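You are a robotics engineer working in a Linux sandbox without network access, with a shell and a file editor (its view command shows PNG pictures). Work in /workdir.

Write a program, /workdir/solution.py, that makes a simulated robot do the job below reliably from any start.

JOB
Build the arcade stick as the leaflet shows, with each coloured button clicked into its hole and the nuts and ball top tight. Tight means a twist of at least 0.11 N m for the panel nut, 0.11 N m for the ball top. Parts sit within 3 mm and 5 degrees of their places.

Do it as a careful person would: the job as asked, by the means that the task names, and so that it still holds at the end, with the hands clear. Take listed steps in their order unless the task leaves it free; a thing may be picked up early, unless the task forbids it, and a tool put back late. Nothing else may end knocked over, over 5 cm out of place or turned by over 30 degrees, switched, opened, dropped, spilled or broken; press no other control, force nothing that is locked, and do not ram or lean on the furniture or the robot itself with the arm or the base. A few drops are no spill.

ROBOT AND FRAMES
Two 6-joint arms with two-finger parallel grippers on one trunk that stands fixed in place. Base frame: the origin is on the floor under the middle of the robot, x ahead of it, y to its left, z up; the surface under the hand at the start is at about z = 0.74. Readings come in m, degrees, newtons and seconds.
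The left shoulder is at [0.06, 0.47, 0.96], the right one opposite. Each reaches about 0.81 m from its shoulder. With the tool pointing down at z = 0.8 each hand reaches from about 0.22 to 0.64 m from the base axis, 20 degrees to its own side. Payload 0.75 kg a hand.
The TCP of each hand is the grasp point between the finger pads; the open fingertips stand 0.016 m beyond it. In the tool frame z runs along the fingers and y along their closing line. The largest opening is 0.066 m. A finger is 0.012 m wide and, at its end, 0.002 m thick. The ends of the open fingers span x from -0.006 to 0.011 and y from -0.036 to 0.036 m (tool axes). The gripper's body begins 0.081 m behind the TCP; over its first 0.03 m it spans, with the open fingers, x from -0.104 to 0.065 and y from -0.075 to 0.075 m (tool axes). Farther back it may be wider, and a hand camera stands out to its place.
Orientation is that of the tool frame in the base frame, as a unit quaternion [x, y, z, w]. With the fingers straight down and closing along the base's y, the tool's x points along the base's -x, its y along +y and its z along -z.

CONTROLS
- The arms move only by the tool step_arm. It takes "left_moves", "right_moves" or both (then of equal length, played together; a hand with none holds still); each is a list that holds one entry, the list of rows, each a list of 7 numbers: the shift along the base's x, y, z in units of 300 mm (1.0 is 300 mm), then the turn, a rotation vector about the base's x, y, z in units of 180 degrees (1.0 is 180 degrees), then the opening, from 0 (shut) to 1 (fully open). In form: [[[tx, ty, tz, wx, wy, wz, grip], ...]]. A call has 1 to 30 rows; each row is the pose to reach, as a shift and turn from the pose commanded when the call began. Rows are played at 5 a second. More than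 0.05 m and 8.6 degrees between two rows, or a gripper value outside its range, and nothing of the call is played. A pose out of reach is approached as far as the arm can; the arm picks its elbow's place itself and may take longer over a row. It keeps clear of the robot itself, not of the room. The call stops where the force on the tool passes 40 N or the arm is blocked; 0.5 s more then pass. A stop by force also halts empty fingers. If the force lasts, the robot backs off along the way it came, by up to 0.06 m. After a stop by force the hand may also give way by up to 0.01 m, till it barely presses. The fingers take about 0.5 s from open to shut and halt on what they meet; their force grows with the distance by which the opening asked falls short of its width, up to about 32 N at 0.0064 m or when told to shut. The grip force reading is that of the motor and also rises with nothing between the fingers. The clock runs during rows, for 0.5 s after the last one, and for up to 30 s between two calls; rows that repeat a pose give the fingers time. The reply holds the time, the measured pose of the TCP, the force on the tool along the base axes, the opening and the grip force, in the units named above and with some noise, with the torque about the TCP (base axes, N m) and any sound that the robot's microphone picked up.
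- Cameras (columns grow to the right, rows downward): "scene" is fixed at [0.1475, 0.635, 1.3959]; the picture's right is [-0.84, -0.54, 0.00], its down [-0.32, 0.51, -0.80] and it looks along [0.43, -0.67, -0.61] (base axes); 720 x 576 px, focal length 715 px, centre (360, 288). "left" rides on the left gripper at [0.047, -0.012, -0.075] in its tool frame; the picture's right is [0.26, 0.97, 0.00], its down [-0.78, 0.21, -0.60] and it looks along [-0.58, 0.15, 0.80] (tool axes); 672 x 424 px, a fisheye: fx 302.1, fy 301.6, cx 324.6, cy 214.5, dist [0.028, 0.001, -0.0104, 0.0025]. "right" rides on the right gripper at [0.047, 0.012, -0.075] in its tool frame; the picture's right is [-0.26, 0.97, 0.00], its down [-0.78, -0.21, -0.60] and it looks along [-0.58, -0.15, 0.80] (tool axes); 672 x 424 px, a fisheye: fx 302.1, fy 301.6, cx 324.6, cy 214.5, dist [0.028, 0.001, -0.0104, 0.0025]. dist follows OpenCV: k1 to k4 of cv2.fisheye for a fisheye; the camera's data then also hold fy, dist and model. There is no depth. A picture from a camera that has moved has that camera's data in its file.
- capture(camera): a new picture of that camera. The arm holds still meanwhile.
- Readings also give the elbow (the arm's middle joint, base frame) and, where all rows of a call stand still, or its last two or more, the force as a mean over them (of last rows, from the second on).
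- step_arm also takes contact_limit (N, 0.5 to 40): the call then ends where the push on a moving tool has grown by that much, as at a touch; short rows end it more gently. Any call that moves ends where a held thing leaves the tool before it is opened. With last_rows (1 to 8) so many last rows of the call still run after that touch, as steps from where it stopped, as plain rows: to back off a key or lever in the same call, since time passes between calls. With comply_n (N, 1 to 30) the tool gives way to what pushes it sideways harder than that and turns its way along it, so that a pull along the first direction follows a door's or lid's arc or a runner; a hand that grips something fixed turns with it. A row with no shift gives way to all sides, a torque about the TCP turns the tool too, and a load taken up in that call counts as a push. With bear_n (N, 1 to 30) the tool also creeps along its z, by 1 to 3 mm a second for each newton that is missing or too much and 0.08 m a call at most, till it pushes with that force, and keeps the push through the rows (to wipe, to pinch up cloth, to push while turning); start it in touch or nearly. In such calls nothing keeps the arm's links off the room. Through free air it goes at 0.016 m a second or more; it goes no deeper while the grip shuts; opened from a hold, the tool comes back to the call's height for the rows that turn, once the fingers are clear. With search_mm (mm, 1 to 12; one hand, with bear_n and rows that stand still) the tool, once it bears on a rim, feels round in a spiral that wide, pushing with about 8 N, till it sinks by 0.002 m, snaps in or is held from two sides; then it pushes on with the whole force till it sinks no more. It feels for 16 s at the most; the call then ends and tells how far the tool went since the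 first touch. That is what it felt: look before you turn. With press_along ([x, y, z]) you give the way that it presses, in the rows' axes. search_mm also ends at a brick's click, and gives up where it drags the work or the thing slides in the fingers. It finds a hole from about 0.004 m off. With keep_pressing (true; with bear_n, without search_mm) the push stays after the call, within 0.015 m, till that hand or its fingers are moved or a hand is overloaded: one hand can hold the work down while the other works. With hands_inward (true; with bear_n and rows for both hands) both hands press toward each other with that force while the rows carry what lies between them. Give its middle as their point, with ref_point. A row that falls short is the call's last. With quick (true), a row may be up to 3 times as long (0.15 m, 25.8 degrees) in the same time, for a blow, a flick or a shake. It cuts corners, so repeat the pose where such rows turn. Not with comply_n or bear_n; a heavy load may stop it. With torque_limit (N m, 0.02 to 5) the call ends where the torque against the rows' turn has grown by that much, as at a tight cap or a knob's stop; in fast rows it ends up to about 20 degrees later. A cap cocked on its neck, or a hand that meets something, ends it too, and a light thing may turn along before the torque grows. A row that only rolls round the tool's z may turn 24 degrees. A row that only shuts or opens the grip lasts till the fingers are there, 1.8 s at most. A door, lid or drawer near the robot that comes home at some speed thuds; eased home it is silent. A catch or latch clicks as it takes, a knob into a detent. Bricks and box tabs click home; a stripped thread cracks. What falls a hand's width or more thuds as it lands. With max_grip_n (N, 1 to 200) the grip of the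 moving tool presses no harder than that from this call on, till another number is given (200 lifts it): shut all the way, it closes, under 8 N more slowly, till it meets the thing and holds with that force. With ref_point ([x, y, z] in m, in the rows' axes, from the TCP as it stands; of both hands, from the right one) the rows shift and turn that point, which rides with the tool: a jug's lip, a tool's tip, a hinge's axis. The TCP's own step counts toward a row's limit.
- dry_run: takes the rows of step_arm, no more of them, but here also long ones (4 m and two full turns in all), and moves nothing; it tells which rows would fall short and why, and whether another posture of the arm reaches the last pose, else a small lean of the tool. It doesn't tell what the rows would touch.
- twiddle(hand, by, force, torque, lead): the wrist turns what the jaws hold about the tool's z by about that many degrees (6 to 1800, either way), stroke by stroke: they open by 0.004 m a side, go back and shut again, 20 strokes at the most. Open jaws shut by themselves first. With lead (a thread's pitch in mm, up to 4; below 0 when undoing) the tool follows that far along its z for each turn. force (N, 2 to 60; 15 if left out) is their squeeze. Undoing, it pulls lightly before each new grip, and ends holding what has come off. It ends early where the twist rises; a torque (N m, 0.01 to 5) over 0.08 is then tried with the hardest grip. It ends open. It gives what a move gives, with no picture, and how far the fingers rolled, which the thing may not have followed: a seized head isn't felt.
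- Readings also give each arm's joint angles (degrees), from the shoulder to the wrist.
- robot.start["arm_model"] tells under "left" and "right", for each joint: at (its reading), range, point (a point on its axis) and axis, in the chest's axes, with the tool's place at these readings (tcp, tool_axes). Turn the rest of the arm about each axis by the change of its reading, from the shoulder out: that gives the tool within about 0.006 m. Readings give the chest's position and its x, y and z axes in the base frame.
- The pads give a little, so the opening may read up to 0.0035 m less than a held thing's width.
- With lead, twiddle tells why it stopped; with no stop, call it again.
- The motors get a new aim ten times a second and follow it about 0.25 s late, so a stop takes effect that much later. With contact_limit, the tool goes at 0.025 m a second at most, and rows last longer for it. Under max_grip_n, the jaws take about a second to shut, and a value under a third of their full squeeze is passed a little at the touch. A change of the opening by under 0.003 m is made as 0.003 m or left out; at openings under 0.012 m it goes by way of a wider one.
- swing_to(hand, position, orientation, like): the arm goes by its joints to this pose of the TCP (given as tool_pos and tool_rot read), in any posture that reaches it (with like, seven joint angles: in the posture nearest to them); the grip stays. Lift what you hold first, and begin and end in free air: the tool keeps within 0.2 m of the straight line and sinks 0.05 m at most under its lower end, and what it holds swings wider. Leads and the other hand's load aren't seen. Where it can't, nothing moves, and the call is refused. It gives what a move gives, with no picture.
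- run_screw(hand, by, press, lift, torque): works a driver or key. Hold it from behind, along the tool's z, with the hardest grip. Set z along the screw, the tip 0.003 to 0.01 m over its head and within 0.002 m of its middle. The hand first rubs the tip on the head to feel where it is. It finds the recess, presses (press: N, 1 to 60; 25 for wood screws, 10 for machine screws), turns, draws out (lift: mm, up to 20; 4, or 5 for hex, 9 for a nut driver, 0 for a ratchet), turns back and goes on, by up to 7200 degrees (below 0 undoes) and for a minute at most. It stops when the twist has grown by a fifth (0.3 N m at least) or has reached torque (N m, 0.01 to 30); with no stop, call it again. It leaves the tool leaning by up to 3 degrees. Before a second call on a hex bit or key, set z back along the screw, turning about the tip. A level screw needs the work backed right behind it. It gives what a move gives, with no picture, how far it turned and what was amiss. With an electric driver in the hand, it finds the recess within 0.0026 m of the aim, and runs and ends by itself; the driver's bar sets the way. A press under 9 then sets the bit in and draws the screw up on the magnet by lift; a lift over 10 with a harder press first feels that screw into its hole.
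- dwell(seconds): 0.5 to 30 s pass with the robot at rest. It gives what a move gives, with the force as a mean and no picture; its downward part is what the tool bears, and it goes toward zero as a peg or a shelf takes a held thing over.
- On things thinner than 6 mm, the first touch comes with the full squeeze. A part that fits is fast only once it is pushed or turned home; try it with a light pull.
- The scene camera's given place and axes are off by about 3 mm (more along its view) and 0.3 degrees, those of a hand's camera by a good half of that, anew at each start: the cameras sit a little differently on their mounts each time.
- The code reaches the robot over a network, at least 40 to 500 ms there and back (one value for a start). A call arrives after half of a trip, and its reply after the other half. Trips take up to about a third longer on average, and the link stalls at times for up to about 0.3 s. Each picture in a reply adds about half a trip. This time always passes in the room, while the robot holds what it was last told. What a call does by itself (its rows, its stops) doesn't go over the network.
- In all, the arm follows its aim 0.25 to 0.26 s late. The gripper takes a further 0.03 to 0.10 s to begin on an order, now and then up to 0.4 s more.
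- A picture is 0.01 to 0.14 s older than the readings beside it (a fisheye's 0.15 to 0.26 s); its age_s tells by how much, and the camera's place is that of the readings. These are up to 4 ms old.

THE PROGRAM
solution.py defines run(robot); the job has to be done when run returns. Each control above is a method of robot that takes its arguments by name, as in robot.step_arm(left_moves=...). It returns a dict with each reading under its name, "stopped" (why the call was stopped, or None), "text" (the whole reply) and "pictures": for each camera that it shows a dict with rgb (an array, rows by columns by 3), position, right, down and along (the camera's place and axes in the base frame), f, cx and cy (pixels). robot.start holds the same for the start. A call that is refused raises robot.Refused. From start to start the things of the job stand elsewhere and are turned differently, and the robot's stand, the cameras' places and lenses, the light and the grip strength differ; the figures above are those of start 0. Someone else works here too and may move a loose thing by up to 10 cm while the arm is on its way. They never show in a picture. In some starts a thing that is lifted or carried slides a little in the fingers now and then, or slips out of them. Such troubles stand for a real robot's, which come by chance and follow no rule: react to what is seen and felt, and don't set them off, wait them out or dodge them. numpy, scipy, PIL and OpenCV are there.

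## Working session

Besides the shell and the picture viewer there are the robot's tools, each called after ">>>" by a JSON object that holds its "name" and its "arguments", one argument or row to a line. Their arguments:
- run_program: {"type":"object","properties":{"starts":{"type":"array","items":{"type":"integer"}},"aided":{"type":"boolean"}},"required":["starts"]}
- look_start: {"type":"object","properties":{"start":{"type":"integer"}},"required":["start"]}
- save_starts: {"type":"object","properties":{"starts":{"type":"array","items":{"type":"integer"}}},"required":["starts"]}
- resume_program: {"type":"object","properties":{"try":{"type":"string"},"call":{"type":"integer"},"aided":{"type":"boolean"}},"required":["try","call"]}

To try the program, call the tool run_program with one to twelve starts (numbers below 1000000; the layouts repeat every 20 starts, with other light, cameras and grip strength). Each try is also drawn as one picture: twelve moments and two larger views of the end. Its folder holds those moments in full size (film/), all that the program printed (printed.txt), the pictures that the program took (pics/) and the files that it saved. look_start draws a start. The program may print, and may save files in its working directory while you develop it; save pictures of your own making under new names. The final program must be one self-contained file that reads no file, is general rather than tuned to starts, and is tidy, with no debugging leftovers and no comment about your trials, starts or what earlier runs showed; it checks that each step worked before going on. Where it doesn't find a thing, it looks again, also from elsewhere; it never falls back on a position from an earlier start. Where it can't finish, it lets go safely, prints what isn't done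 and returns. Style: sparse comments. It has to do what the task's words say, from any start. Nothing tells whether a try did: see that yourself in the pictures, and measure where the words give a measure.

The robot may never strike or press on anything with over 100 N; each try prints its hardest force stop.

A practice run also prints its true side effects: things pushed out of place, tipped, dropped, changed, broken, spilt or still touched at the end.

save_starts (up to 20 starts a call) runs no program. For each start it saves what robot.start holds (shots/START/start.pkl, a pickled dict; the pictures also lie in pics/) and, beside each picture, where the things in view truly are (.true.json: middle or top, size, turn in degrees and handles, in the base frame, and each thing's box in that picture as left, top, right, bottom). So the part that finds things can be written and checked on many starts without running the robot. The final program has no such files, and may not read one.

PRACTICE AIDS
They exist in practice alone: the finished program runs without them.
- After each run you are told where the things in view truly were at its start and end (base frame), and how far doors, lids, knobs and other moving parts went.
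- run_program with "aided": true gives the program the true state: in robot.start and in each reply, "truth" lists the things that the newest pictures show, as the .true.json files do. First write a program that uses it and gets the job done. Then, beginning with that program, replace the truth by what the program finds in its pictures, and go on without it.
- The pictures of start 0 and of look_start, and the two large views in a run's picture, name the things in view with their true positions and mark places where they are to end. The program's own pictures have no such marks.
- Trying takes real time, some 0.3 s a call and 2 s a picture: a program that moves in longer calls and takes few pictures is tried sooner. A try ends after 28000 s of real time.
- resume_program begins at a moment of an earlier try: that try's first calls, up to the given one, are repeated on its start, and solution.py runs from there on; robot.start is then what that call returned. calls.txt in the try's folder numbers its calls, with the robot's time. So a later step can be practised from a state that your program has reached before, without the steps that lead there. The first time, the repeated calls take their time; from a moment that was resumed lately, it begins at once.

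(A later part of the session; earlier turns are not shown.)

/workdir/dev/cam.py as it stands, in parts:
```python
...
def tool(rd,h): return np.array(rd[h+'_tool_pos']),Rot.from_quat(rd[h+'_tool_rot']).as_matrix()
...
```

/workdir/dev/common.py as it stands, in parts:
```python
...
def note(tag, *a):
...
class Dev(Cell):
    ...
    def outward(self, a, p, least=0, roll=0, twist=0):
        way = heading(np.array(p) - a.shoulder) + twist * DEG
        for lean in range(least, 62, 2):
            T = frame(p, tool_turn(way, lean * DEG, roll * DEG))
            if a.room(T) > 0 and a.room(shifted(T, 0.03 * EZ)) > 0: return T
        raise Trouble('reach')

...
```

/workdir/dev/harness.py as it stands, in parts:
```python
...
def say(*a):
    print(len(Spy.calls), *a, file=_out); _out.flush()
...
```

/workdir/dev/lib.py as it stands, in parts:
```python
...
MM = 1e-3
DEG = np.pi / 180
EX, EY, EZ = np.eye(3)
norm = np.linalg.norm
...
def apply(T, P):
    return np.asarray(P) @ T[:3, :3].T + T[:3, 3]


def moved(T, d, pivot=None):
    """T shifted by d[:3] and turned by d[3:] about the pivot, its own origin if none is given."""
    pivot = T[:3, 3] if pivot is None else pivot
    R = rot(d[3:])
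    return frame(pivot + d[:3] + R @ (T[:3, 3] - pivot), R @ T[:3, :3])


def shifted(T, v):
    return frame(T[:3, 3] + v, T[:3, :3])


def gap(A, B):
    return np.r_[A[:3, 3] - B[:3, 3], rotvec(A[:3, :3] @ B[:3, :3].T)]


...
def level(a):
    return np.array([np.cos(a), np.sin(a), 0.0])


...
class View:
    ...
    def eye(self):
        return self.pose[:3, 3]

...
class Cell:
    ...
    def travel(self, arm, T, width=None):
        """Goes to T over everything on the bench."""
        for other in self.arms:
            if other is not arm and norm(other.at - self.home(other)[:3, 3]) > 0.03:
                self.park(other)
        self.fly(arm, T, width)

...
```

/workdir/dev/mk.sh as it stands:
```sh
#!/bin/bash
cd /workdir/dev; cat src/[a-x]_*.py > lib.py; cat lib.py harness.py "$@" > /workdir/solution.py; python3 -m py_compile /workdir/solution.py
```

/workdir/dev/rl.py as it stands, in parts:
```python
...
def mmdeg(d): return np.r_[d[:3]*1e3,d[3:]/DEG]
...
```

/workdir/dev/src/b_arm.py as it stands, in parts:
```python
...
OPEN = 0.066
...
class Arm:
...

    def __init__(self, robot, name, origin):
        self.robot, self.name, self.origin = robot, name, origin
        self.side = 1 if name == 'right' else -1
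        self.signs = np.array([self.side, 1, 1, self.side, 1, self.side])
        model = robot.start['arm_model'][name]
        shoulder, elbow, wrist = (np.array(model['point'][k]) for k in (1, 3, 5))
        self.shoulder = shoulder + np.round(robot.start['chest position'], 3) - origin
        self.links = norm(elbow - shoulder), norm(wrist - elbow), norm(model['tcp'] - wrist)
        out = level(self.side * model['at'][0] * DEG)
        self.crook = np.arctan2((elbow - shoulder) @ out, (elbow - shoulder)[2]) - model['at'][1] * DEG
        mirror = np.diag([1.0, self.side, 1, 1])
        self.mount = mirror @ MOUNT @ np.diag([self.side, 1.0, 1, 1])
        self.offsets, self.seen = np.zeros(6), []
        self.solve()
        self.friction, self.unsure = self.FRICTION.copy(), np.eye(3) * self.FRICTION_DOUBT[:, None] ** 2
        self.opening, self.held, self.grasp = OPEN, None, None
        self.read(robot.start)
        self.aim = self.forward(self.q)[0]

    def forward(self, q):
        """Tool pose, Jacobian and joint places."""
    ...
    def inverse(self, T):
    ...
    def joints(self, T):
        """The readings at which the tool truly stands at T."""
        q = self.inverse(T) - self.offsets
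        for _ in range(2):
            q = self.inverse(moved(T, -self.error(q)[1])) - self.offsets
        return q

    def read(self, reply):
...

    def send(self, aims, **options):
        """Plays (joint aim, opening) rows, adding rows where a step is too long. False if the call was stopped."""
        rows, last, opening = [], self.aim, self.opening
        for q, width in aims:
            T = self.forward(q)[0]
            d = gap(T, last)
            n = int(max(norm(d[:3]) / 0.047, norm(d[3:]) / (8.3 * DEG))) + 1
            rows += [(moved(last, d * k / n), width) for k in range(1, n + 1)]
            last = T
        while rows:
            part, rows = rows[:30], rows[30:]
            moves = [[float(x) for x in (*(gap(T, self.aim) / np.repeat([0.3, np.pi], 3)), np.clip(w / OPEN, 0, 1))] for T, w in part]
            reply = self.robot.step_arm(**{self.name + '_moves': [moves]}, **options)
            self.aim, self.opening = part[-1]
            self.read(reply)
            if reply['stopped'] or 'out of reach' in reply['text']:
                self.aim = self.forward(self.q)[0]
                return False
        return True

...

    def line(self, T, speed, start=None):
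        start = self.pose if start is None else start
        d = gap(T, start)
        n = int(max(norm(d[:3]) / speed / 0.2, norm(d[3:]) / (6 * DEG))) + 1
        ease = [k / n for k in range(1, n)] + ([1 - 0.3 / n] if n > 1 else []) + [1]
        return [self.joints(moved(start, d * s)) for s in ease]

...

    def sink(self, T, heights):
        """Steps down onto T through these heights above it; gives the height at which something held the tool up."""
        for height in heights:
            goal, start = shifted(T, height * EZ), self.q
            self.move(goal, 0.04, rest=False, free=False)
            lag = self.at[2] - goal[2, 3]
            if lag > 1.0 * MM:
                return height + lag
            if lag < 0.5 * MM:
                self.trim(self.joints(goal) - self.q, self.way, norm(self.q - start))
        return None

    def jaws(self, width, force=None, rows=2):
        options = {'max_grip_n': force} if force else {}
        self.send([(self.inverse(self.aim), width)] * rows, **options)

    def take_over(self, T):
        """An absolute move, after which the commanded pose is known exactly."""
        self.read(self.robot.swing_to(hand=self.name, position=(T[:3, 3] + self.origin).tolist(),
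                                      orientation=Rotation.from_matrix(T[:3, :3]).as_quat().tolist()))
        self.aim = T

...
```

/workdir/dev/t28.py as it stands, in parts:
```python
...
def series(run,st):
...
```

```bash
cd /workdir/dev; cat harness.py common.py e7.py rl.py t28.py truth.py plt.py
```

```text
import pickle as _pickle, sys as _sys, time as _time
LOG = []
_out = open('out.txt', 'w')
np.set_printoptions(precision=2, suppress=True, linewidth=220)
def say(*a):
    print(len(Spy.calls), *a, file=_out); _out.flush()
def keep(tag, **kw):
    kw = {k: (dict(rgb=v.rgb, pose=v.pose.copy(), focal=v.focal, centre=v.centre, dist=v.dist, free=np.packbits(v.free), tool=getattr(v, 'tool', None), width=getattr(v, 'width', None)) if isinstance(v, View) else copy.deepcopy(v)) for k, v in kw.items()}
    _pickle.dump((tag, len(Spy.calls), kw), _log); _log.flush()
_log = open('log.pkl', 'wb')
def mmdeg(d): return np.r_[d[:3] * 1e3, d[3:] / DEG]
class Spy:
    calls = []
    def __init__(s, robot): s.robot = robot; s.start = robot.start; s.Refused = robot.Refused; s.truth = robot.start.get('truth'); s.clock = 0
    def __getattr__(s, name):
        def call(**kw):
            r = getattr(s.robot, name)(**kw); Spy.calls.append(name)
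            if r.get('truth'): s.truth = r['truth']
            s.clock = r.get('clock', s.clock)
            extra = [l for l in r['text'].split('\n') if l.split(':')[0] not in r and 'joints allow' not in l]
            if name != 'capture' and (extra or r['stopped']): say('   >>', name, r['stopped'], extra)
            keep('call', name=name, kw=kw, reply={k: v for k, v in r.items() if k != 'pictures'})
            return r
        return call


NAMES = {'joystick': 'joystick', 'board': 'board', 'top panel': 'panel', 'nut': 'nut', 'button': 'button', 'sleeve': 'sleeve', 'washer': 'washer', 'ball': 'ball'}
def note(tag, *a):
    if tag == 'look':
        arm, v, f = a
        say('look', arm.name, arm.at * 1e3, *(('innov', mmdeg(-f.d), 'n %d sh %.2f' % (f.count, f.share), 'sd', np.sqrt(np.diag(f.cov))[:3] * 1e3) if f else ()), '' if v.sure else 'BAD')
        w = copy.copy(v)
        if v.sure: w.pose = inv(moved(np.eye(4), f.d, f.pivot)) @ v.pose
        keep('look', view=w, hand=arm.name, q=arm.q, parts=[(p.kind, p.pose, p.colour) for p in CELL[0].parts])
    elif tag == 'refit':
        p, vs, f = a
        say('  refit', p.kind, *((mmdeg(f.d), 'n %d sh %.2f' % (f.count, f.share), 'sd', mmdeg(np.sqrt(np.diag(f.cov))), '->', moved(p.pose, f.d, f.pivot)[:3, 3] * 1e3) if f else ('none',)))
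        if f: keep('refit', view=vs[0], kind=p.kind, before=p.pose, pose=moved(p.pose, f.d, f.pivot))
    elif tag == 'at pick': say('  at pick err', mmdeg(gap(a[0].pose, a[1])), a[2])
    elif tag == 'shut': say('  shut width %.1f of %.1f' % (a[0].width * 1e3, a[1].width * 1e3), a[0].reply[a[0].name + '_grasp_force'])
    else: say(tag, *a)
CELL = []

class Dev(Cell):
    def __init__(self, robot, base=None):
        robot = Spy(robot)
        T = robot.start['truth']
        b = base or [t for t in T if t['name'] == 'top panel'][0]['centre']
        self.origin = np.array([b[0] + 0.035, b[1] - 0.238, 0])
        super().__init__(robot, self.origin); CELL.append(self)
        for t in T: self.parts.append(self.true_thing(t))
        for p in self.parts: p.fitted = p.kind == 'panel'
        for a in self.arms: a.take_over(self.home(a))

    def true_thing(self, t):
        k = [v for n, v in NAMES.items() if n in t['name']][0]; yaw = t['yaw'] + (90 if k in ('joystick', 'board') else 0)
        return Thing(k, SHAPES[k], frame(np.array(t['centre']) - self.origin - [0, 0, t['size'][2] / 2], rot(EZ * yaw * DEG)), t['name'].split()[0])

    def of(self, kind): return [p for p in self.parts if p.kind == kind]

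    def tell(self, part):
        c = [(norm(self.true_thing(t).at - part.at), t) for t in self.robot.truth if part.kind in t['name']]
        if c:
            t = min(c, key=lambda x: x[0])[1]; say('  TRUTH', t['name'], (np.array(t['centre']) - self.origin) * 1e3, t['yaw'], t['tilt'], t['foot_top_z'])

    def outward(self, a, p, least=0, roll=0, twist=0):
        way = heading(np.array(p) - a.shoulder) + twist * DEG
        for lean in range(least, 62, 2):
            T = frame(p, tool_turn(way, lean * DEG, roll * DEG))
            if a.room(T) > 0 and a.room(shifted(T, 0.03 * EZ)) > 0: return T
        raise Trouble('reach')

    def calibrate(self, a):
        s = a.side
        self.travel(a, self.outward(a, (-0.10, -0.16 * s, 0.90), 10))
        shots = []
        for w in (0.06, 0.025):
            a.jaws(w); shots.append((a.picture(), a.width))
        f = a.find_mount(shots); say('mount', a.name, mmdeg(f.d), f.share)
        a.jaws(0.05)
        for p, least, roll in (((0.0, -0.07 * s, 0.91), 10, 0), ((-0.05, -0.05 * s, 0.88), 25, 150 * s), ((0.04, -0.14 * s, 0.89), 0, -70 * s), ((0.06, -0.02 * s, 0.87), 35, 0), ((-0.06, -0.12 * s, 0.87), 0, 60 * s)):
            try: T = self.outward(a, p, least, roll)
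            except Trouble: say('skip', p); continue
            self.travel(a, T); self.look(a)

    def fetch(self, part, goal, arms=None, leans=range(0, 61, 5)):
        cost, arm, grip = plan(arms or self.arms, part, goal, self.obstacles(part), grips(part.kind, leans))
        say('PLAN', part.kind, arm.name, 'cost %.2f lean %.0f' % (cost, angle(grip.pose[:3, 2], -EZ) / DEG))
        self.pick(part, arm, grip)
        spins = {'joystick': (0, 180), 'board': (0,), 'panel': (0,)}.get(part.kind, range(0, 360, 5))
        goals = [goal @ frame(R=rot(EZ * s * DEG)) for s in spins]
        k = easiest(arm, [g @ inv(arm.grasp) for g in goals], grip.width + 4 * MM, self.obstacles(part))[1]
        return arm, goals[k or 0]

    def aim(self, arm, goal, hover, drop=0.010):
        self.travel(arm, shifted(goal @ inv(arm.grasp), (hover + drop) * EZ))
        for h in (hover, None):
            before = arm.held.pose; self.check_grasp(arm, self.look(arm))
            if h is not None: arm.move(shifted(goal @ inv(arm.grasp), h * EZ))
        return goal @ inv(arm.grasp)

    def steps(self, arm, T, heights):
        for h in heights:
            r = arm.sink(T, [h * MM]); say('   sink', h, mmdeg(gap(arm.pose, shifted(T, h * MM * EZ))), 'F', arm.force, 'BLOCKED' if r else '')
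            if r is not None: return r


def run(robot):
    d = Dev(robot)
    for a in d.arms: d.calibrate(a)
    for kind, goal, hover, hs in (('joystick', frame((.0025, .07, .7556)), .024, (20, 17, 14, 11, 7, 3, 1, -1, -3)), ('board', frame((-.048, -.0306, .763)), .016, (12, 9, 7, 5, 3, 1, -1, -3)),
                                  ('panel', frame((0, 0, .797), rot(-EZ * np.pi / 2)), .052, (40, 25, 16, 12, 10, 8, 6, 3, 1, -1, -3))):
        p = d.of(kind)[0]
        arm, goal = d.fetch(p, goal); d.tell(p)
        T = d.aim(arm, goal, hover); say('  believed', apply(p.pose, sum(p.shape.bounds) / 2) * 1e3); d.tell(p)
        d.steps(arm, T, hs)
        d.check_grasp(arm, d.look(arm)); say('  rel goal', mmdeg(gap(p.pose, goal))); d.tell(p)
        d.release(arm)
        d.refit(p, [d.look(arm)], spread(2, 2)); say('  rel goal', mmdeg(gap(p.pose, goal))); d.tell(p)
        p.fitted = True
    d.park(arm)
from lib import *
import pickle,glob
from show import tile,gam,save
np.set_printoptions(precision=2,suppress=True,linewidth=220)
def rdir(run,st='*'): return sorted(glob.glob(f'/workdir/runs/{run:03d}_start{st}'))[0]
def log(run,st='*'):
    with open(rdir(run,st)+'/log.pkl','rb') as f:
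        while True:
            try: yield pickle.load(f)
            except (EOFError,pickle.UnpicklingError): return
def mkview(d):
    v=View(dict(rgb=d['rgb'],f=d['focal'][0],fy=d['focal'][1],cx=d['centre'][0],cy=d['centre'][1],dist=d['dist'],model='fisheye' if d['dist'] is not None else None),d['pose'])
    v.free=np.unpackbits(d['free'])[:v.free.size].reshape(v.free.shape).astype(bool); v.tool=d['tool']; v.width=d['width']; return v
def entries(run,st='*',tag=None): return [(t,n,kw) for t,n,kw in log(run,st) if t!='call' and (tag is None or t==tag)]
def mmdeg(d): return np.r_[d[:3]*1e3,d[3:]/DEG]
def zoom(v,X,half,px=320,g=.6,things=(),others=(),up=EZ):
    X=np.array(X,float); d=unit(X-v.eye); ex=unit(np.cross(d,up)); ey=np.cross(d,ex); s=2*half/px; o=X-ex*half-ey*half
    G=o+np.arange(px)[None,:,None]*ex*s+np.arange(px)[:,None,None]*ey*s
    a=gam(cv2.remap(v.rgb,v.project(G).astype(np.float32),None,cv2.INTER_CUBIC),g)
    if things:
        P=seen_edges(v,things,others)[0]; r=P-v.eye; Q=v.eye+r*(((X-v.eye)@d)/(r@d))[:,None]-o
        for u in np.c_[Q@ex,Q@ey]/s:
            if np.abs(u).max()<3000: cv2.circle(a,tuple(np.round(u*16).astype(int)),18,(255,0,255),-1,cv2.LINE_AA,4)
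    return a
def overlay(v,things=(),others=(),scale=1,g=.7,mask=False):
    a=cv2.resize(gam(v.rgb,g),None,fx=scale,fy=scale,interpolation=cv2.INTER_CUBIC)
    if mask:
        m=cv2.resize(v.free.astype(np.uint8),a.shape[1::-1]); a[cv2.morphologyEx(m,cv2.MORPH_GRADIENT,np.ones((2,2),np.uint8))>0]=(0,255,0)
    if things:
        for u in v.project(seen_edges(v,things,others)[0]): cv2.circle(a,tuple(np.round(((u+.5)*scale-.5)*16).astype(int)),14,(255,0,255),-1,cv2.LINE_AA,4)
    return a
def label(a,s): cv2.putText(a,str(s),(3,14),0,0.5,(255,0,255),1); return a
class Fake:
    def __init__(s,st): s.start=pickle.load(open(f'/workdir/shots/{st%20}/start.pkl','rb'))
from rl import *
import sys
def series(run,st):
    arms={h:Arm(Fake(st),h,np.zeros(3)) for h in('left','right')}; out=[]
    for t,n,kw in log(run,st):
        if t!='call': continue
        r=kw['reply']; k=kw['kw']
        for h,a in arms.items():
            rows=None
            if kw['name']=='swing_to' and k['hand']==h: a.aim=frame(k['position'],Rotation.from_quat(k['orientation']).as_matrix())
            if kw['name']=='step_arm' and h+'_moves' in k:
                Ts=[moved(a.aim,np.array(m[:6])*np.repeat([.3,np.pi],3)) for m in k[h+'_moves'][0]]; a.aim=Ts[-1]; rows=np.array([a.inverse(T) for T in Ts])
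            q0=a.q
            if h+'_tool_pos' in r: a.read(r)
            if rows is not None and (r['stopped'] or 'out of reach' in r['text']): a.aim=a.forward(a.q)[0]
            tau=a.forward(a.q)[1].T@np.r_[a.force,r.get(h+'_ft_torque',[0,0,0])]
            out.append(dict(n=n,h=h,name=kw['name'],rows=rows,q0=q0,q=a.q,aim=a.inverse(a.aim),t=r.get('clock',0),tau=tau))
    return out
if __name__=='__main__':
  for s in series(int(sys.argv[1]),int(sys.argv[2])):
    if s['h']==sys.argv[3] and int(sys.argv[4])<=s['n']<=int(sys.argv[5]):
        e=s['rows'][-2] if s['rows'] is not None else s['aim']
        print(s['n'],s['name'][:4],'%.1f'%s['t'],0 if s['rows'] is None else len(s['rows']),'dq',(s['q']-s['q0'])/DEG,'edge',(e-s['q'])/DEG,'last',(s['aim']-s['q'])/DEG,'tau',s['tau'])
import json,pickle,sys
def things(s):
    out={}
    for c in ['scene','left','right']:
        d=json.load(open(f'/workdir/shots/{s}/pics/000_{c}.true.json'))
        for t in d['things']:
            out[(t['name'],tuple(t['centre']))]=t
    return list(out.values())
if __name__=='__main__':
  for s in range(20):
    T=things(s)
    st=pickle.load(open(f'/workdir/shots/{s}/start.pkl','rb'))
    print('==',s,len(T),'L',st['left_tool_pos'],'R',st['right_tool_pos'],'chest',st['chest position'], 'sh',st['arm_model']['left']['point'][1],'cam',st['pictures']['scene']['position'])
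    for t in T:
        if t['name'] in('top panel','encoder board','joystick unit','dust washer') or t['tilt']>3 or 'ball' in t['name'] or 'sleeve' in t['name']:
            print('   ',t['name'],t['centre'],t['yaw'],t['tilt'],t['foot_top_z'])
  print(set(k for s in range(20) for t in things(s) for k in t))
  print(set((t['name'],tuple(t['size'])) for s in range(20) for t in things(s)))
import numpy as np,cv2
from show import tile
PAL=[(220,0,0),(0,0,220),(0,160,0),(230,140,0),(160,0,160),(0,160,160)]
def plot(series,W=330,H=200,cols=4,line=False):
    ims=[]
    for name,x,y,col in series:
        a=np.full((H,W,3),255,np.uint8); x=np.array(x,float);y=np.array(y,float)
        x0,x1,y0,y1=x.min(),x.max(),y.min(),y.max()
        f=lambda u,v:(int(10+(W-20)*(u-x0)/(x1-x0+1e-9)),int(H-10-(H-35)*(v-y0)/(y1-y0+1e-9)))
        cv2.line(a,f(x0,0),f(x1,0),(200,200,200));cv2.line(a,f(0,y0),f(0,y1),(200,200,200))
        for u,v,c in zip(x,y,np.broadcast_to(col,x.shape)): cv2.circle(a,f(u,v),2,PAL[int(c)%6],-1)
        cv2.putText(a,f'{name} x[{x0:.2f},{x1:.2f}] y[{y0:.2f},{y1:.2f}]',(3,12),0,0.38,(0,0,0)); a[-1]=a[:,-1]=0
        ims.append(a)
    tile(ims,cols)
```

View /workdir/start0/pics/000_scene.png

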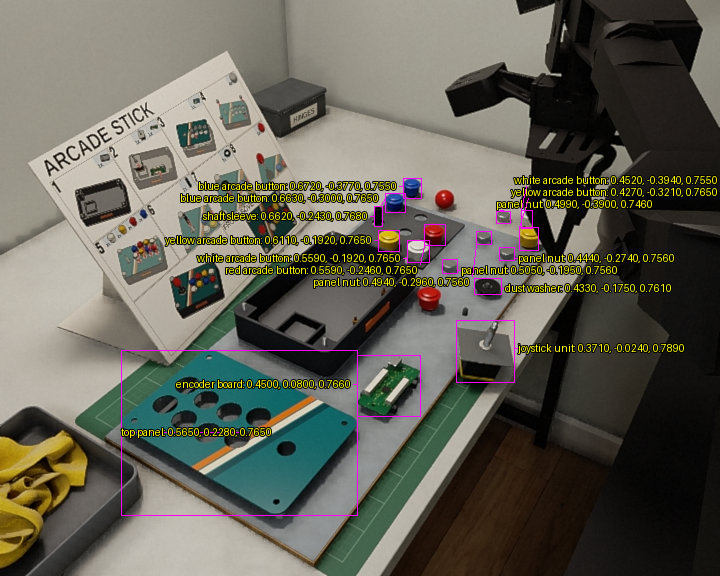

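```bash
cd /workdir/dev; cp -r src src_v1; python3 - <<'E'
import re
s=open('src/b_arm.py').read()
a=s.index("    STIFF = "); b=s.index("    def __init__(self, robot, name, origin)")
s=s[:a]+'''    # A moving joint trails its aim by the sag, and by the band against its way.
    SAG = np.array([0, -1.3, -0.35, 0, -0.15, 0]) * DEG
    BAND = np.array([0.17, 0.88, 0.36, 0.1, 0.12, 0.13]) * DEG

'''+s[b:]
s=s.replace("        self.friction, self.unsure = self.FRICTION.copy(), np.eye(3) * self.FRICTION_DOUBT[:, None] ** 2\n","        self.sag, self.band = self.SAG.copy(), self.BAND.copy()\n")
a=s.index("    def send(self"); b=s.index("    def line(self")
s=s[:a]+'''    def send(self, aims, width=None, **options):
        """Plays the commanded poses, adding rows where a step is too long. False if the call was stopped."""
        rows, last = [], self.aim
        self.opening = self.opening if width is None else width
        for T in aims:
            d = gap(T, last)
            n = int(max(norm(d[:3]) / 0.047, norm(d[3:]) / (8.3 * DEG))) + 1
            rows += [moved(last, d * k / n) for k in range(1, n + 1)]
            last = T
        while rows:
            part, rows = rows[:30], rows[30:]
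            moves = [[*(gap(T, self.aim) / np.repeat([0.3, np.pi], 3)).tolist(), float(np.clip(self.opening / OPEN, 0, 1))] for T in part]
            reply = self.robot.step_arm(**{self.name + '_moves': [moves]}, **options)
            self.aim = part[-1]
            self.read(reply)
            if reply['stopped'] or 'out of reach' in reply['text']:
                self.aim = self.forward(self.q)[0]
                return False
        return True

    def drive(self, q, way):
        """The command that brings the joints to q when they come the given ways."""
        return self.forward(q + self.sag + self.band * way)[0]

    def follow(self, path, width=None, rest=True, free=True, **options):
        """Leads the joints along a path at the edge of their friction bands; at rest they are left in the middle."""
        aims, way = [], np.zeros(6)
        for q, last in zip(path, [self.q] + list(path)):
            way = np.clip(way + (q - last) / (0.02 * DEG), -1, 1)
            aims.append(self.drive(q, way))
        far = np.abs(path[-1] - self.q) > 1.5 * DEG
        done = self.send(aims + aims[-1:] * 2 + [self.drive(path[-1], 0)] * rest, width, **options)
        if done and free:
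            miss = far * np.clip(path[-1] - self.q, -0.5 * DEG, 0.5 * DEG)
            self.sag += 0.15 * miss
            self.band = np.maximum(self.band + 0.1 * miss * way, 0.5 * self.BAND)
        return done

    def settle(self, T, within=0.4 * MM, point=(0, 0, 0), tries=5):
        """Comes down to T again and again along one short way, shifted by the last miss of the point on the tool."""
        q = self.joints(T)
        out = level(q[0])
        stretch = np.sign((self.joints(shifted(T, 0.01 * EZ)) - q)[2])
        lead = 5 * MM * EZ + 1.5 * MM * (np.cross(EZ, out) - stretch * out)
        way = np.sign(q - self.joints(shifted(T, lead)))
        aim = self.drive(q, way)
        for k in range(tries):
            back = self.forward(self.inverse(shifted(aim, lead)) - way * (2 * self.band + (0, 0, 0, 0.2 * DEG, 0.2 * DEG, 0.2 * DEG)))[0]
            self.send([back, back] + [shifted(aim, lead * s) for s in (1, 0.6, 0.25, 0, 0)])
            pivot = apply(self.pose, point)
            miss = np.r_[apply(T, point) - pivot, gap(T, self.pose)[3:]]
            note('settle', k, mmdeg(miss))
            if norm(miss[3:]) < 0.5 * DEG or k > 1:
                miss[3:] = 0
                if norm(miss[:2]) < within and abs(miss[2]) < 1.5 * MM:
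                    return True
            aim = moved(aim, miss, pivot)
        return False

'''+s[b:]
a=s.index("    def sink(self"); b=s.index("    def take_over")
s=s[:a]+'''    def jaws(self, width, force=None, rows=2):
        self.send([self.aim] * rows, width, **({'max_grip_n': force} if force else {}))

'''+s[b:]
open('src/b_arm.py','w').write(s)
E
cat > e10.py <<'E'


def run(robot):
    d = Dev(robot)
    for a in d.arms:
        s = a.side
        for p, least, roll, tw in (((0.0, -0.07 * s, 0.88), 0, 0, 0), ((-0.13, -0.12 * s, 0.87), 0, 90, 0), ((0.064, -0.104 * s, 0.87), 20, 0, 20), ((-0.05, -0.25 * s, 0.87), 0, -50, 0), ((-0.05, 0.03 * s, 0.88), 25, 150 * s, 0)):
            T = d.outward(a, p, least, roll, tw)
            d.travel(a, shifted(T, 0.02 * EZ))
            say('POSE', a.name, a.inverse(T) / DEG, 'sag', a.sag / DEG, 'band', a.band / DEG)
            a.settle(T, 0.01 * MM, tries=5)
            p0 = a.pose; out = []
            for k in range(1, 7):
                a.send([shifted(a.aim, -2 * MM * EZ)]); out.append(mmdeg(gap(a.pose, shifted(p0, -2 * MM * k * EZ)))[:3])
            say('  drift', *out)
E
./mk.sh common.py e10.py
```

```text
(no output)
```

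>>> {"name": "run_program", "arguments": {
  "starts": [2],
  "aided": true
}}

```text
start 2: the program ran to its end; ended at 264 s after 135 calls; force stops 0; side effects: none; picture: runs/013_start2/film.png
truly, at the start (base frame, m): encoder board middle [0.35, 0.08, 0.766], turned -90.0 degrees; joystick unit middle [0.306, -0.05, 0.794], turned 67.0 degrees; top panel middle [0.465, 0.228, 0.765], turned 0.0 degrees; shaft sleeve middle [0.504, -0.152, 0.768], turned -178.0 degrees; dust washer middle [0.333, -0.175, 0.761], turned -90.0 degrees; panel nut middle [0.385, -0.175, 0.756], turned 0.0 degrees; panel nut middle [0.397, -0.241, 0.756], turned -33.0 degrees; panel nut middle [0.439, -0.336, 0.756], turned -9.0 degrees; panel nut middle [0.394, -0.303, 0.756], turned -156.0 degrees; blue arcade button middle [0.554, -0.368, 0.755], turned -128.0 degrees; red arcade button middle [0.497, -0.358, 0.755], turned -70.0 degrees; yellow arcade button middle [0.511, -0.246, 0.765], turned -90.0 degrees; white arcade button middle [0.563, -0.246, 0.765], turned -90.0 degrees; white arcade button middle [0.459, -0.192, 0.765], turned -90.0 degrees; yellow arcade button middle [0.511, -0.192, 0.765], turned -90.0 degrees; blue arcade button middle [0.563, -0.192, 0.765], turned -90.0 degrees
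truly, at the end (base frame, m): encoder board middle [0.35, 0.08, 0.766], turned -90.0 degrees; joystick unit middle [0.306, -0.05, 0.794], turned 67.0 degrees; top panel middle [0.465, 0.228, 0.765], turned 0.0 degrees; shaft sleeve middle [0.504, -0.152, 0.768], turned -178.0 degrees; dust washer middle [0.333, -0.175, 0.761], turned -90.0 degrees; panel nut middle [0.385, -0.175, 0.756], turned 0.0 degrees; panel nut middle [0.397, -0.241, 0.756], turned -33.0 degrees; panel nut middle [0.439, -0.336, 0.756], turned -9.0 degrees; panel nut middle [0.394, -0.303, 0.756], turned -156.0 degrees; blue arcade button middle [0.554, -0.368, 0.755], turned -128.0 degrees; red arcade button middle [0.497, -0.358, 0.755], turned -70.0 degrees; yellow arcade button middle [0.511, -0.246, 0.765], turned -90.0 degrees; white arcade button middle [0.563, -0.246, 0.765], turned -90.0 degrees; white arcade button middle [0.459, -0.192, 0.765], turned -90.0 degrees; yellow arcade button middle [0.511, -0.192, 0.765], turned -90.0 degrees; blue arcade button middle [0.563, -0.192, 0.765], turned -90.0 degrees
```

```bash
cd /workdir; cut -c1-200 runs/013_start2/out.txt
```

```text
4 POSE left [-42.98  55.33  35.27  -0.    83.41   0.  ] sag [ 0.03 -1.37 -0.27  0.   -0.21  0.03] band [0.15 0.83 0.31 0.1  0.08 0.11]
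5 settle 0 [ 0.8   0.3   2.69 -0.25 -0.15  0.08]
6 settle 1 [-0.3  -0.41 -1.51 -0.12 -0.16  0.04]
7 settle 2 [-0.23  0.32 -2.4   0.04 -0.19  0.15]
8 settle 3 [ 0.62 -0.03  3.51 -0.2  -0.19  0.3 ]
9 settle 4 [-0.68 -0.13  0.69 -0.02 -0.08  0.37]
15   drift [-0.38  0.28  0.3 ] [-0.59  0.29  0.79] [-0.59  0.29  2.3 ] [-0.57  0.07  1.8 ] [-0.57  0.08  2.28] [-0.68  0.08  2.69]
17 POSE left [-49.27  29.78  84.04   0.    66.19  90.  ] sag [ 0.05 -1.33 -0.3   0.   -0.17  0.02] band [0.14 0.8  0.29 0.1  0.06 0.1 ]
18 settle 0 [-0.98 -0.02 -1.7   0.11  0.22  0.2 ]
19 settle 1 [0.11 0.08 0.79 0.33 0.14 0.23]
20 settle 2 [ 0.   -0.83  0.2   0.04  0.13  0.18]
21 settle 3 [ 0.52  0.2  -0.51  0.09  0.07  0.05]
22 settle 4 [-0.09  1.08 -0.81  0.15  0.2  -0.02]
28   drift [-0.5   0.59  0.31] [-0.3   0.29 -0.3 ] [-0.28 -0.02 -0.2 ] [-0.18 -0.12 -0.2 ] [-0.49  0.29  0.  ] [-0.4   0.2  -0.41]
30 POSE left [-39.09  50.35  48.84   8.44  62.46 -25.07] sag [ 0.02 -1.33 -0.33  0.05 -0.17 -0.  ] band [0.12 0.81 0.31 0.13 0.06 0.11]
31 settle 0 [ 0.3  -0.5  -0.41 -0.04  0.08  0.09]
32 settle 1 [ 0.11  0.49  0.7  -0.07 -0.1   0.07]
33 settle 2 [-0.51 -0.59 -1.2  -0.08 -0.25  0.09]
34 settle 3 [ 0.09 -0.2   1.8  -0.09 -0.35  0.09]
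35 settle 4 [-0.19  0.09 -0.71 -0.1  -0.3   0.16]
41   drift [-0.52 -1.2   1.19] [-1.   -0.71  1.41] [-0.61 -1.09  3.41] [-0.2 -1.4  5.7] [-0.67 -1.14  4.99] [-0.48 -1.32  6.49]
43 POSE left [-30.53  25.88  90.7    0.    63.42 -50.  ] sag [ 0.03 -1.28 -0.33  0.06 -0.13 -0.  ] band [0.12 0.78 0.31 0.13 0.09 0.11]
44 settle 0 [-0.58 -0.41 -1.82  0.17  0.13  0.07]
45 settle 1 [-0.89 -0.29 -0.51  0.08  0.2   0.14]
46 settle 2 [ 0.5  -0.2   0.4   0.2   0.13  0.18]
47 settle 3 [ 0.07  0.21 -0.29  0.03  0.19  0.17]
48 settle 4 [ 0.49  0.49 -0.11  0.15  0.2   0.22]
54   drift [ 0.17  0.11 -0.18] [-0.49 -0.   -0.49] [ 0.18  0.   -0.2 ] [-0.02 -0.28 -0.28] [-0.31 -0.09 -0.2 ] [-0.51  0.01 -0.8 ]
56 POSE left [ -52.59   48.02   52.63    0.     54.35 -150.  ] sag [ 0.04 -1.21 -0.39  0.06 -0.09 -0.02] band [0.11 0.83 0.35 0.13 0.12 0.12]
57 settle 0 [-0.6  -0.9  -0.61  0.03  0.09  0.  ]
58 settle 1 [ 0.42  0.59 -1.41 -0.01 -0.14 -0.15]
59 settle 2 [ 0.18 -1.38  4.3  -0.11 -0.18 -0.23]
60 settle 3 [-1.1   1.1  -5.3  -0.1   0.08  0.15]
61 settle 4 [ 0.78  0.11  3.61 -0.09 -0.22 -0.01]
67   drift [-0.12  0.13  0.72] [-0.3   0.31  1.82] [-0.51  0.51  2.4 ] [-0.19  0.09  4.7 ] [-0.03 -0.26  6.03] [-0.03 -0.47  7.62]
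71 POSE right [41.55 55.52 34.68  0.   87.8  -0.  ] sag [-0.02 -1.36 -0.42  0.   -0.07  0.01] band [0.16 0.84 0.41 0.1  0.17 0.14]
72 settle 0 [ 0.72 -0.59  2.1   0.07 -0.07 -0.19]
73 settle 1 [-0.33  1.18 -0.3   0.36 -0.1  -0.26]
74 settle 2 [-0.19 -0.08 -0.    0.29 -0.04 -0.23]
75 settle 3 [-0.38 -0.18  0.48  0.17 -0.03 -0.09]
76 settle 4 [ 0.91 -0.4  -0.21  0.27 -0.18 -0.02]
82   drift [ 0.7  -0.32  1.89] [ 0.82 -0.49  2.18] [ 0.42 -0.78  1.29] [ 0.91 -0.39  3.19] [ 0.6  -0.9   1.69] [ 1.11 -0.39  3.37]
84 POSE right [47.64 27.13 88.57 -0.   64.31 90.  ] sag [-0.02 -1.35 -0.38  0.   -0.11  0.03] band [0.16 0.83 0.44 0.1  0.2  0.15]
85 settle 0 [-0.59 -0.1  -1.49 -0.21  0.11 -0.08]
86 settle 1 [ 0.48  0.49  0.71 -0.15  0.02 -0.1 ]
87 settle 2 [ 0.29 -0.11 -0.39 -0.12  0.09 -0.1 ]
88 settle 3 [ 0.5  -0.21 -0.11 -0.16  0.08 -0.03]
89 settle 4 [-0.53  0.08 -0.38 -0.17  0.27 -0.1 ]
95   drift [0.37 0.18 0.11] [0.57 0.38 0.12] [0.47 0.08 0.32] [0.47 0.1  0.01] [0.66 0.09 0.11] [0.86 0.2  0.41]
97 POSE right [ 32.81  47.02  55.14   8.71  59.53 -25.63] sag [-0.01 -1.34 -0.39  0.   -0.11  0.04] band [0.15 0.84 0.44 0.1  0.2  0.14]
98 settle 0 [ 0.01  0.1  -2.3   0.04 -0.09 -0.11]
99 settle 1 [ 0.5   0.5   3.1   0.07 -0.04 -0.16]
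100 settle 2 [ 0.29 -0.11  1.42  0.04 -0.12 -0.15]
101 settle 3 [-1.2  -0.01 -2.71 -0.01  0.05  0.08]
102 settle 4 [ 0.39  0.4   2.01  0.11 -0.06  0.05]
108   drift [0.48 0.19 2.12] [-0.59 -0.29  1.61] [-0.29 -0.19  3.41] [0.31 0.02 5.6 ] [ 0.09 -0.1   6.11] [0.5  0.21 8.31]
110 POSE right [ 28.3   24.21  93.48   0.    62.31 -50.  ] sag [ 0.02 -1.27 -0.43  0.01 -0.05  0.05] band [0.13 0.79 0.41 0.1  0.24 0.13]
111 settle 0 [-0.09 -0.1  -1.41 -0.01  0.38  0.04]
112 settle 1 [ 0.09 -0.02  0.89 -0.3   0.38  0.07]
113 settle 2 [-0.19 -0.19 -0.11 -0.28  0.5   0.21]
114 settle 3 [-0.28  0.21 -1.3  -0.2   0.49  0.32]
115 settle 4 [ 1.11 -0.28  2.3   0.02  0.13  0.04]
121   drift [-0.1  -0.57  0.6 ] [ 0.31 -0.39  1.  ] [ 0.72 -0.08  1.11] [ 0.74 -0.26  1.91] [ 1.12 -0.29  2.12] [ 1.61 -0.28  1.4 ]
124 POSE right [ 51.48  43.93  60.29   0.    50.79 150.  ] sag [ 0.01 -1.23 -0.49  0.01 -0.02  0.08] band [0.13 0.81 0.44 0.1  0.21 0.15]
125 settle 0 [ 0.41  0.3   2.59 -0.11 -0.04 -0.09]
126 settle 1 [-0.31 -1.51 -4.29 -0.25  0.    0.09]
127 settle 2 [ 0.31  1.71  4.09 -0.05 -0.15  0.23]
128 settle 3 [-0.37 -0.37 -2.51 -0.1  -0.07  0.22]
129 settle 4 [ 0.29 -0.32 -0.6  -0.22 -0.04 -0.14]
135   drift [-0.58 -0.9  -0.61] [-0.19 -0.51  1.58] [-0.17 -0.29  3.38] [ 0.29 -0.22  5.  ] [ 0.78 -0.02  6.99] [ 0.38 -0.82  6.49]
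```

```bash
cd /workdir/dev; cat > t34.py <<'E'
from t28 import *
run,st,h,a,b=int(sys.argv[1]),int(sys.argv[2]),sys.argv[3],int(sys.argv[4]),int(sys.argv[5])
last=None
for s in series(run,st):
    if s['h']==h and a<=s['n']<=b:
        print(s['n'],'%.1f'%s['t'],'daim',(s['aim']-last)/DEG if last is not None else '','dq',(s['q']-s['q0'])/DEG,'e',(s['aim']-s['q'])/DEG,'tau',s['tau'][:3])
        last=s['aim']
E
python3 t34.py 13 2 left 56 67; python3 t34.py 13 2 left 43 54;  python3 t34.py 13 2 right 97 108; cat e9.py; sed -n 1,3p ../runs/013_start2/calls.txt | cut -c1-300
```

```text
56 111.1 daim  dq [ -22.07   20.93  -40.54    0.08   -5.09 -100.15] e [ 0.12 -0.75 -0.74  0.06 -0.09 -0.12] tau [0.06 1.01 2.2 ]
57 113.4 daim [-0.1   0.16  2.43  0.13 -3.18 -0.14] dq [ 0.19  1.25  2.    0.01 -3.22 -0.02] e [-0.16 -1.84 -0.31  0.18 -0.05 -0.25] tau [ 0.16 -0.42 -1.97]
58 115.7 daim [-0.11  0.13 -0.12  0.06 -0.01 -0.13] dq [-0.15  0.25 -0.69 -0.02  0.6  -0.33] e [-0.12 -1.97  0.25  0.26 -0.66 -0.05] tau [-0.24 -0.56 -1.84]
59 118.0 daim [ 0.07  0.    0.27 -0.04 -0.27  0.09] dq [ 0.12 -0.01  1.09  0.02 -0.98  0.04] e [-0.16 -1.96 -0.57  0.19  0.05  0.  ] tau [ 0.05  0.07 -2.14]
60 120.3 daim [-0.07  0.16 -1.14  0.04  0.97 -0.08] dq [-0.06  0.15 -2.1   0.05  1.79  0.35] e [-0.18 -1.95  0.39  0.18 -0.77 -0.43] tau [ 0.12 -0.53 -1.79]
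61 122.6 daim [-0.02 -0.21  1.42  0.02 -1.21 -0.03] dq [-0.04  0.05  1.6  -0.18 -1.47 -0.17] e [-0.17 -2.21  0.22  0.37 -0.5  -0.29] tau [-0.22 -0.77 -2.49]
62 123.6 daim [ 0.    0.09  0.22  0.   -0.31 -0.  ] dq [-0.   -0.02  0.3  -0.   -0.33 -0.  ] e [-0.16 -2.1   0.14  0.38 -0.49 -0.29] tau [-0.09 -0.54 -2.22]
63 124.7 daim [ 0.    0.09  0.21  0.   -0.31 -0.  ] dq [-0.   -0.02  0.22  0.01 -0.2  -0.  ] e [-0.16 -1.99  0.14  0.37 -0.59 -0.29] tau [-0.04 -0.77 -2.01]
64 125.8 daim [ 0.    0.1   0.21  0.   -0.3  -0.  ] dq [-0.01 -0.04  0.38  0.02 -0.39  0.05] e [-0.15 -1.85 -0.03  0.35 -0.51 -0.34] tau [ 0.2  -1.06 -2.26]
65 126.9 daim [ 0.   0.1  0.2  0.  -0.3 -0. ] dq [-0.   -0.01  0.02  0.   -0.19 -0.02] e [-0.15 -1.73  0.16  0.35 -0.62 -0.32] tau [ 0.46 -0.25 -1.13]
66 128.0 daim [ 0.   0.1  0.2  0.  -0.3 -0. ] dq [-0.01  0.01  0.17  0.   -0.35 -0.  ] e [-0.14 -1.64  0.19  0.35 -0.57 -0.32] tau [ 0.31 -0.58 -1.71]
67 129.1 daim [ 0.   0.1  0.2  0.  -0.3 -0. ] dq [-0.01 -0.04  0.19  0.01 -0.29 -0.03] e [-0.13 -1.5   0.19  0.34 -0.58 -0.29] tau [ 0.57 -0.9  -1.77]
43 86.4 daim  dq [  8.59 -26.39  39.46  -8.35   4.75 -24.79] e [ 0.06 -1.05 -0.33  0.1   0.11 -0.  ] tau [-0.19  0.2  -0.57]
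44 88.7 daim [-0.11  2.43  1.83  0.13 -3.19 -0.11] dq [ 0.16  1.67  1.52 -0.04 -2.82  0.23] e [-0.21 -0.28 -0.01  0.27 -0.25 -0.34] tau [-0.14 -1.28 -0.98]
45 91.0 daim [-0.08  0.1   0.22  0.   -0.32 -0.08] dq [-0.04  0.16  0.01  0.12 -0.18 -0.03] e [-0.25 -0.34  0.19  0.15 -0.39 -0.4 ] tau [ 0.2  -0.94 -0.76]
46 93.3 daim [-0.09 -0.06  0.21  0.   -0.15 -0.09] dq [-0.04 -0.12  0.4  -0.15 -0.28  0.08] e [-0.3  -0.28  0.01  0.3  -0.26 -0.56] tau [ 0.4  -0.9  -0.84]
47 95.6 daim [ 0.01  0.06 -0.18 -0.    0.12  0.01] dq [-0.1   0.06 -0.25  0.2   0.23 -0.2 ] e [-0.19 -0.29  0.08  0.1  -0.37 -0.36] tau [-0.31 -1.01 -0.99]
48 97.9 daim [ 0.03  0.02  0.03 -0.   -0.05  0.03] dq [-0.01 -0.06  0.15 -0.11 -0.15  0.08] e [-0.15 -0.21 -0.03  0.22 -0.26 -0.41] tau [-0.   -0.91 -0.71]
49 99.1 daim [ 0.    0.17  0.14  0.   -0.31 -0.  ] dq [ 0.    0.21  0.11  0.05 -0.31  0.03] e [-0.16 -0.24 -0.01  0.17 -0.26 -0.44] tau [-0.22 -0.81 -0.59]
50 100.2 daim [ 0.    0.17  0.14  0.   -0.31 -0.  ] dq [-0.04  0.22  0.13 -0.04 -0.17 -0.01] e [-0.12 -0.29  0.    0.21 -0.4  -0.44] tau [-0.25 -0.8  -0.2 ]
51 101.4 daim [ 0.    0.17  0.14  0.   -0.31 -0.  ] dq [ 0.04  0.2   0.03  0.02 -0.32  0.01] e [-0.16 -0.31  0.1   0.19 -0.39 -0.45] tau [ 0.02 -1.1  -1.12]
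52 102.5 daim [ 0.    0.18  0.13  0.   -0.31 -0.  ] dq [-0.04  0.14  0.21  0.   -0.42 -0.01] e [-0.11 -0.28  0.03  0.19 -0.28 -0.43] tau [ 0.07 -1.   -0.98]
53 103.6 daim [ 0.    0.18  0.13  0.   -0.31 -0.  ] dq [ 0.    0.06  0.31  0.   -0.45  0.  ] e [-0.11 -0.16 -0.15  0.19 -0.14 -0.44] tau [-0.47 -0.75 -0.88]
54 104.7 daim [ 0.    0.18  0.13  0.   -0.31 -0.  ] dq [ 0.    0.28  0.08 -0.02 -0.22  0.  ] e [-0.12 -0.26 -0.11  0.21 -0.22 -0.44] tau [ 0.37 -0.81 -0.37]
97 193.3 daim  dq [ -14.82   19.01  -35.21    8.36   -1.52 -114.98] e [ 0.06 -1.32 -0.4   0.03 -0.11  0.08] tau [0.23 0.58 0.1 ]
98 195.6 daim [-0.14  0.18  2.41  0.36 -3.16 -0.65] dq [ 0.05  0.99  1.58  0.3  -2.42 -0.52] e [-0.13 -2.13  0.43  0.09 -0.85 -0.05] tau [-0.16  0.21 -1.48]
99 198.0 daim [ 0.01  0.13  0.21  0.03 -0.33 -0.05] dq [ 0.    0.12  0.83  0.05 -0.97 -0.22] e [-0.13 -2.12 -0.19  0.07 -0.22  0.12] tau [-0.69 -0.4  -1.93]
100 200.3 daim [ 0.02  0.04 -0.67 -0.06  0.62  0.13] dq [ 0.02  0.08 -0.48  0.02  0.45  0.1 ] e [-0.13 -2.16 -0.38 -0.02 -0.04  0.16] tau [-0.47 -0.54 -2.27]
101 202.7 daim [-0.03 -0.01 -0.25 -0.01  0.26  0.02] dq [-0.05 -0.07 -0.64 -0.17  0.51  0.32] e [-0.11 -2.1   0.    0.14 -0.29 -0.15] tau [-0.34  0.08 -1.77]
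102 205.1 daim [ 0.07 -0.15  0.8   0.03 -0.65 -0.04] dq [ 0.06 -0.02  0.92  0.01 -0.75 -0.09] e [-0.11 -2.23 -0.12  0.17 -0.19 -0.1 ] tau [-0.5  -0.19 -2.12]
103 206.1 daim [ 0.    0.1   0.21  0.03 -0.3  -0.05] dq [-0.   -0.04  0.08 -0.01 -0.25 -0.01] e [-0.1  -2.1   0.    0.2  -0.25 -0.15] tau [-0.46  0.03 -1.72]
104 207.2 daim [ 0.    0.1   0.21  0.03 -0.3  -0.05] dq [-0.01 -0.04  0.54  0.12 -0.35 -0.1 ] e [-0.1  -1.96 -0.34  0.11 -0.19 -0.1 ] tau [-0.47 -0.47 -1.99]
105 208.3 daim [ 0.    0.1   0.2   0.03 -0.3  -0.05] dq [ 0.01 -0.01  0.09 -0.03 -0.2  -0.  ] e [-0.1  -1.85 -0.22  0.17 -0.29 -0.15] tau [-0.23 -1.12 -2.15]
106 209.4 daim [ 0.    0.1   0.2   0.03 -0.3  -0.05] dq [-0.   -0.04  0.09 -0.01 -0.29 -0.02] e [-0.1  -1.7  -0.11  0.21 -0.3  -0.18] tau [ 0.19 -0.65 -1.84]
107 210.6 daim [ 0.    0.11  0.19  0.03 -0.29 -0.05] dq [ 0.   -0.04  0.39  0.05 -0.44 -0.09] e [-0.1  -1.55 -0.31  0.2  -0.15 -0.15] tau [-0.55 -1.32 -2.28]
108 211.7 daim [ 0.    0.11  0.19  0.03 -0.29 -0.05] dq [-0.   -0.01  0.02  0.03 -0.17 -0.02] e [-0.1  -1.44 -0.14  0.19 -0.28 -0.19] tau [ 0.37 -0.9  -1.29]


def run(robot):
    d = Dev(robot); a = d.right; R = d.robot
    def step(v, rows=2):
        m = [float(x) for x in np.r_[v[:3] / .3, v[3:] / np.pi, 1.0]]
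        r = R.step_arm(right_moves=[[m] * rows]); a.aim = moved(a.aim, v); a.read(r)
    for name, T in (('vert', frame((-0.05, -0.2, 0.9), tool_turn(0, 0))), ('lean', d.outward(a, (0.03, -0.03, 0.9), 25))):
        a.take_over(T)
        for j, s, n in ((2, -1 * MM, 20), (0, .3 * MM, 14), (1, .3 * MM, 14), (5, .1 * DEG, 14), (4, .1 * DEG, 14), (3, .1 * DEG, 14)):
            A0, M0 = a.aim, a.forward(a.q)[0]
            for k in [1] * n + [-1] * (n // 2 if j != 2 else 0):
                step(np.eye(6)[j] * s * k)
                say('r', name, j, mmdeg(gap(a.aim, A0)), mmdeg(gap(a.forward(a.q)[0], M0)), (a.inverse(a.aim) - a.q) / DEG)
1 2.5 s swing_to
2 4.0 s swing_to
3 5.5 s step_arm
```

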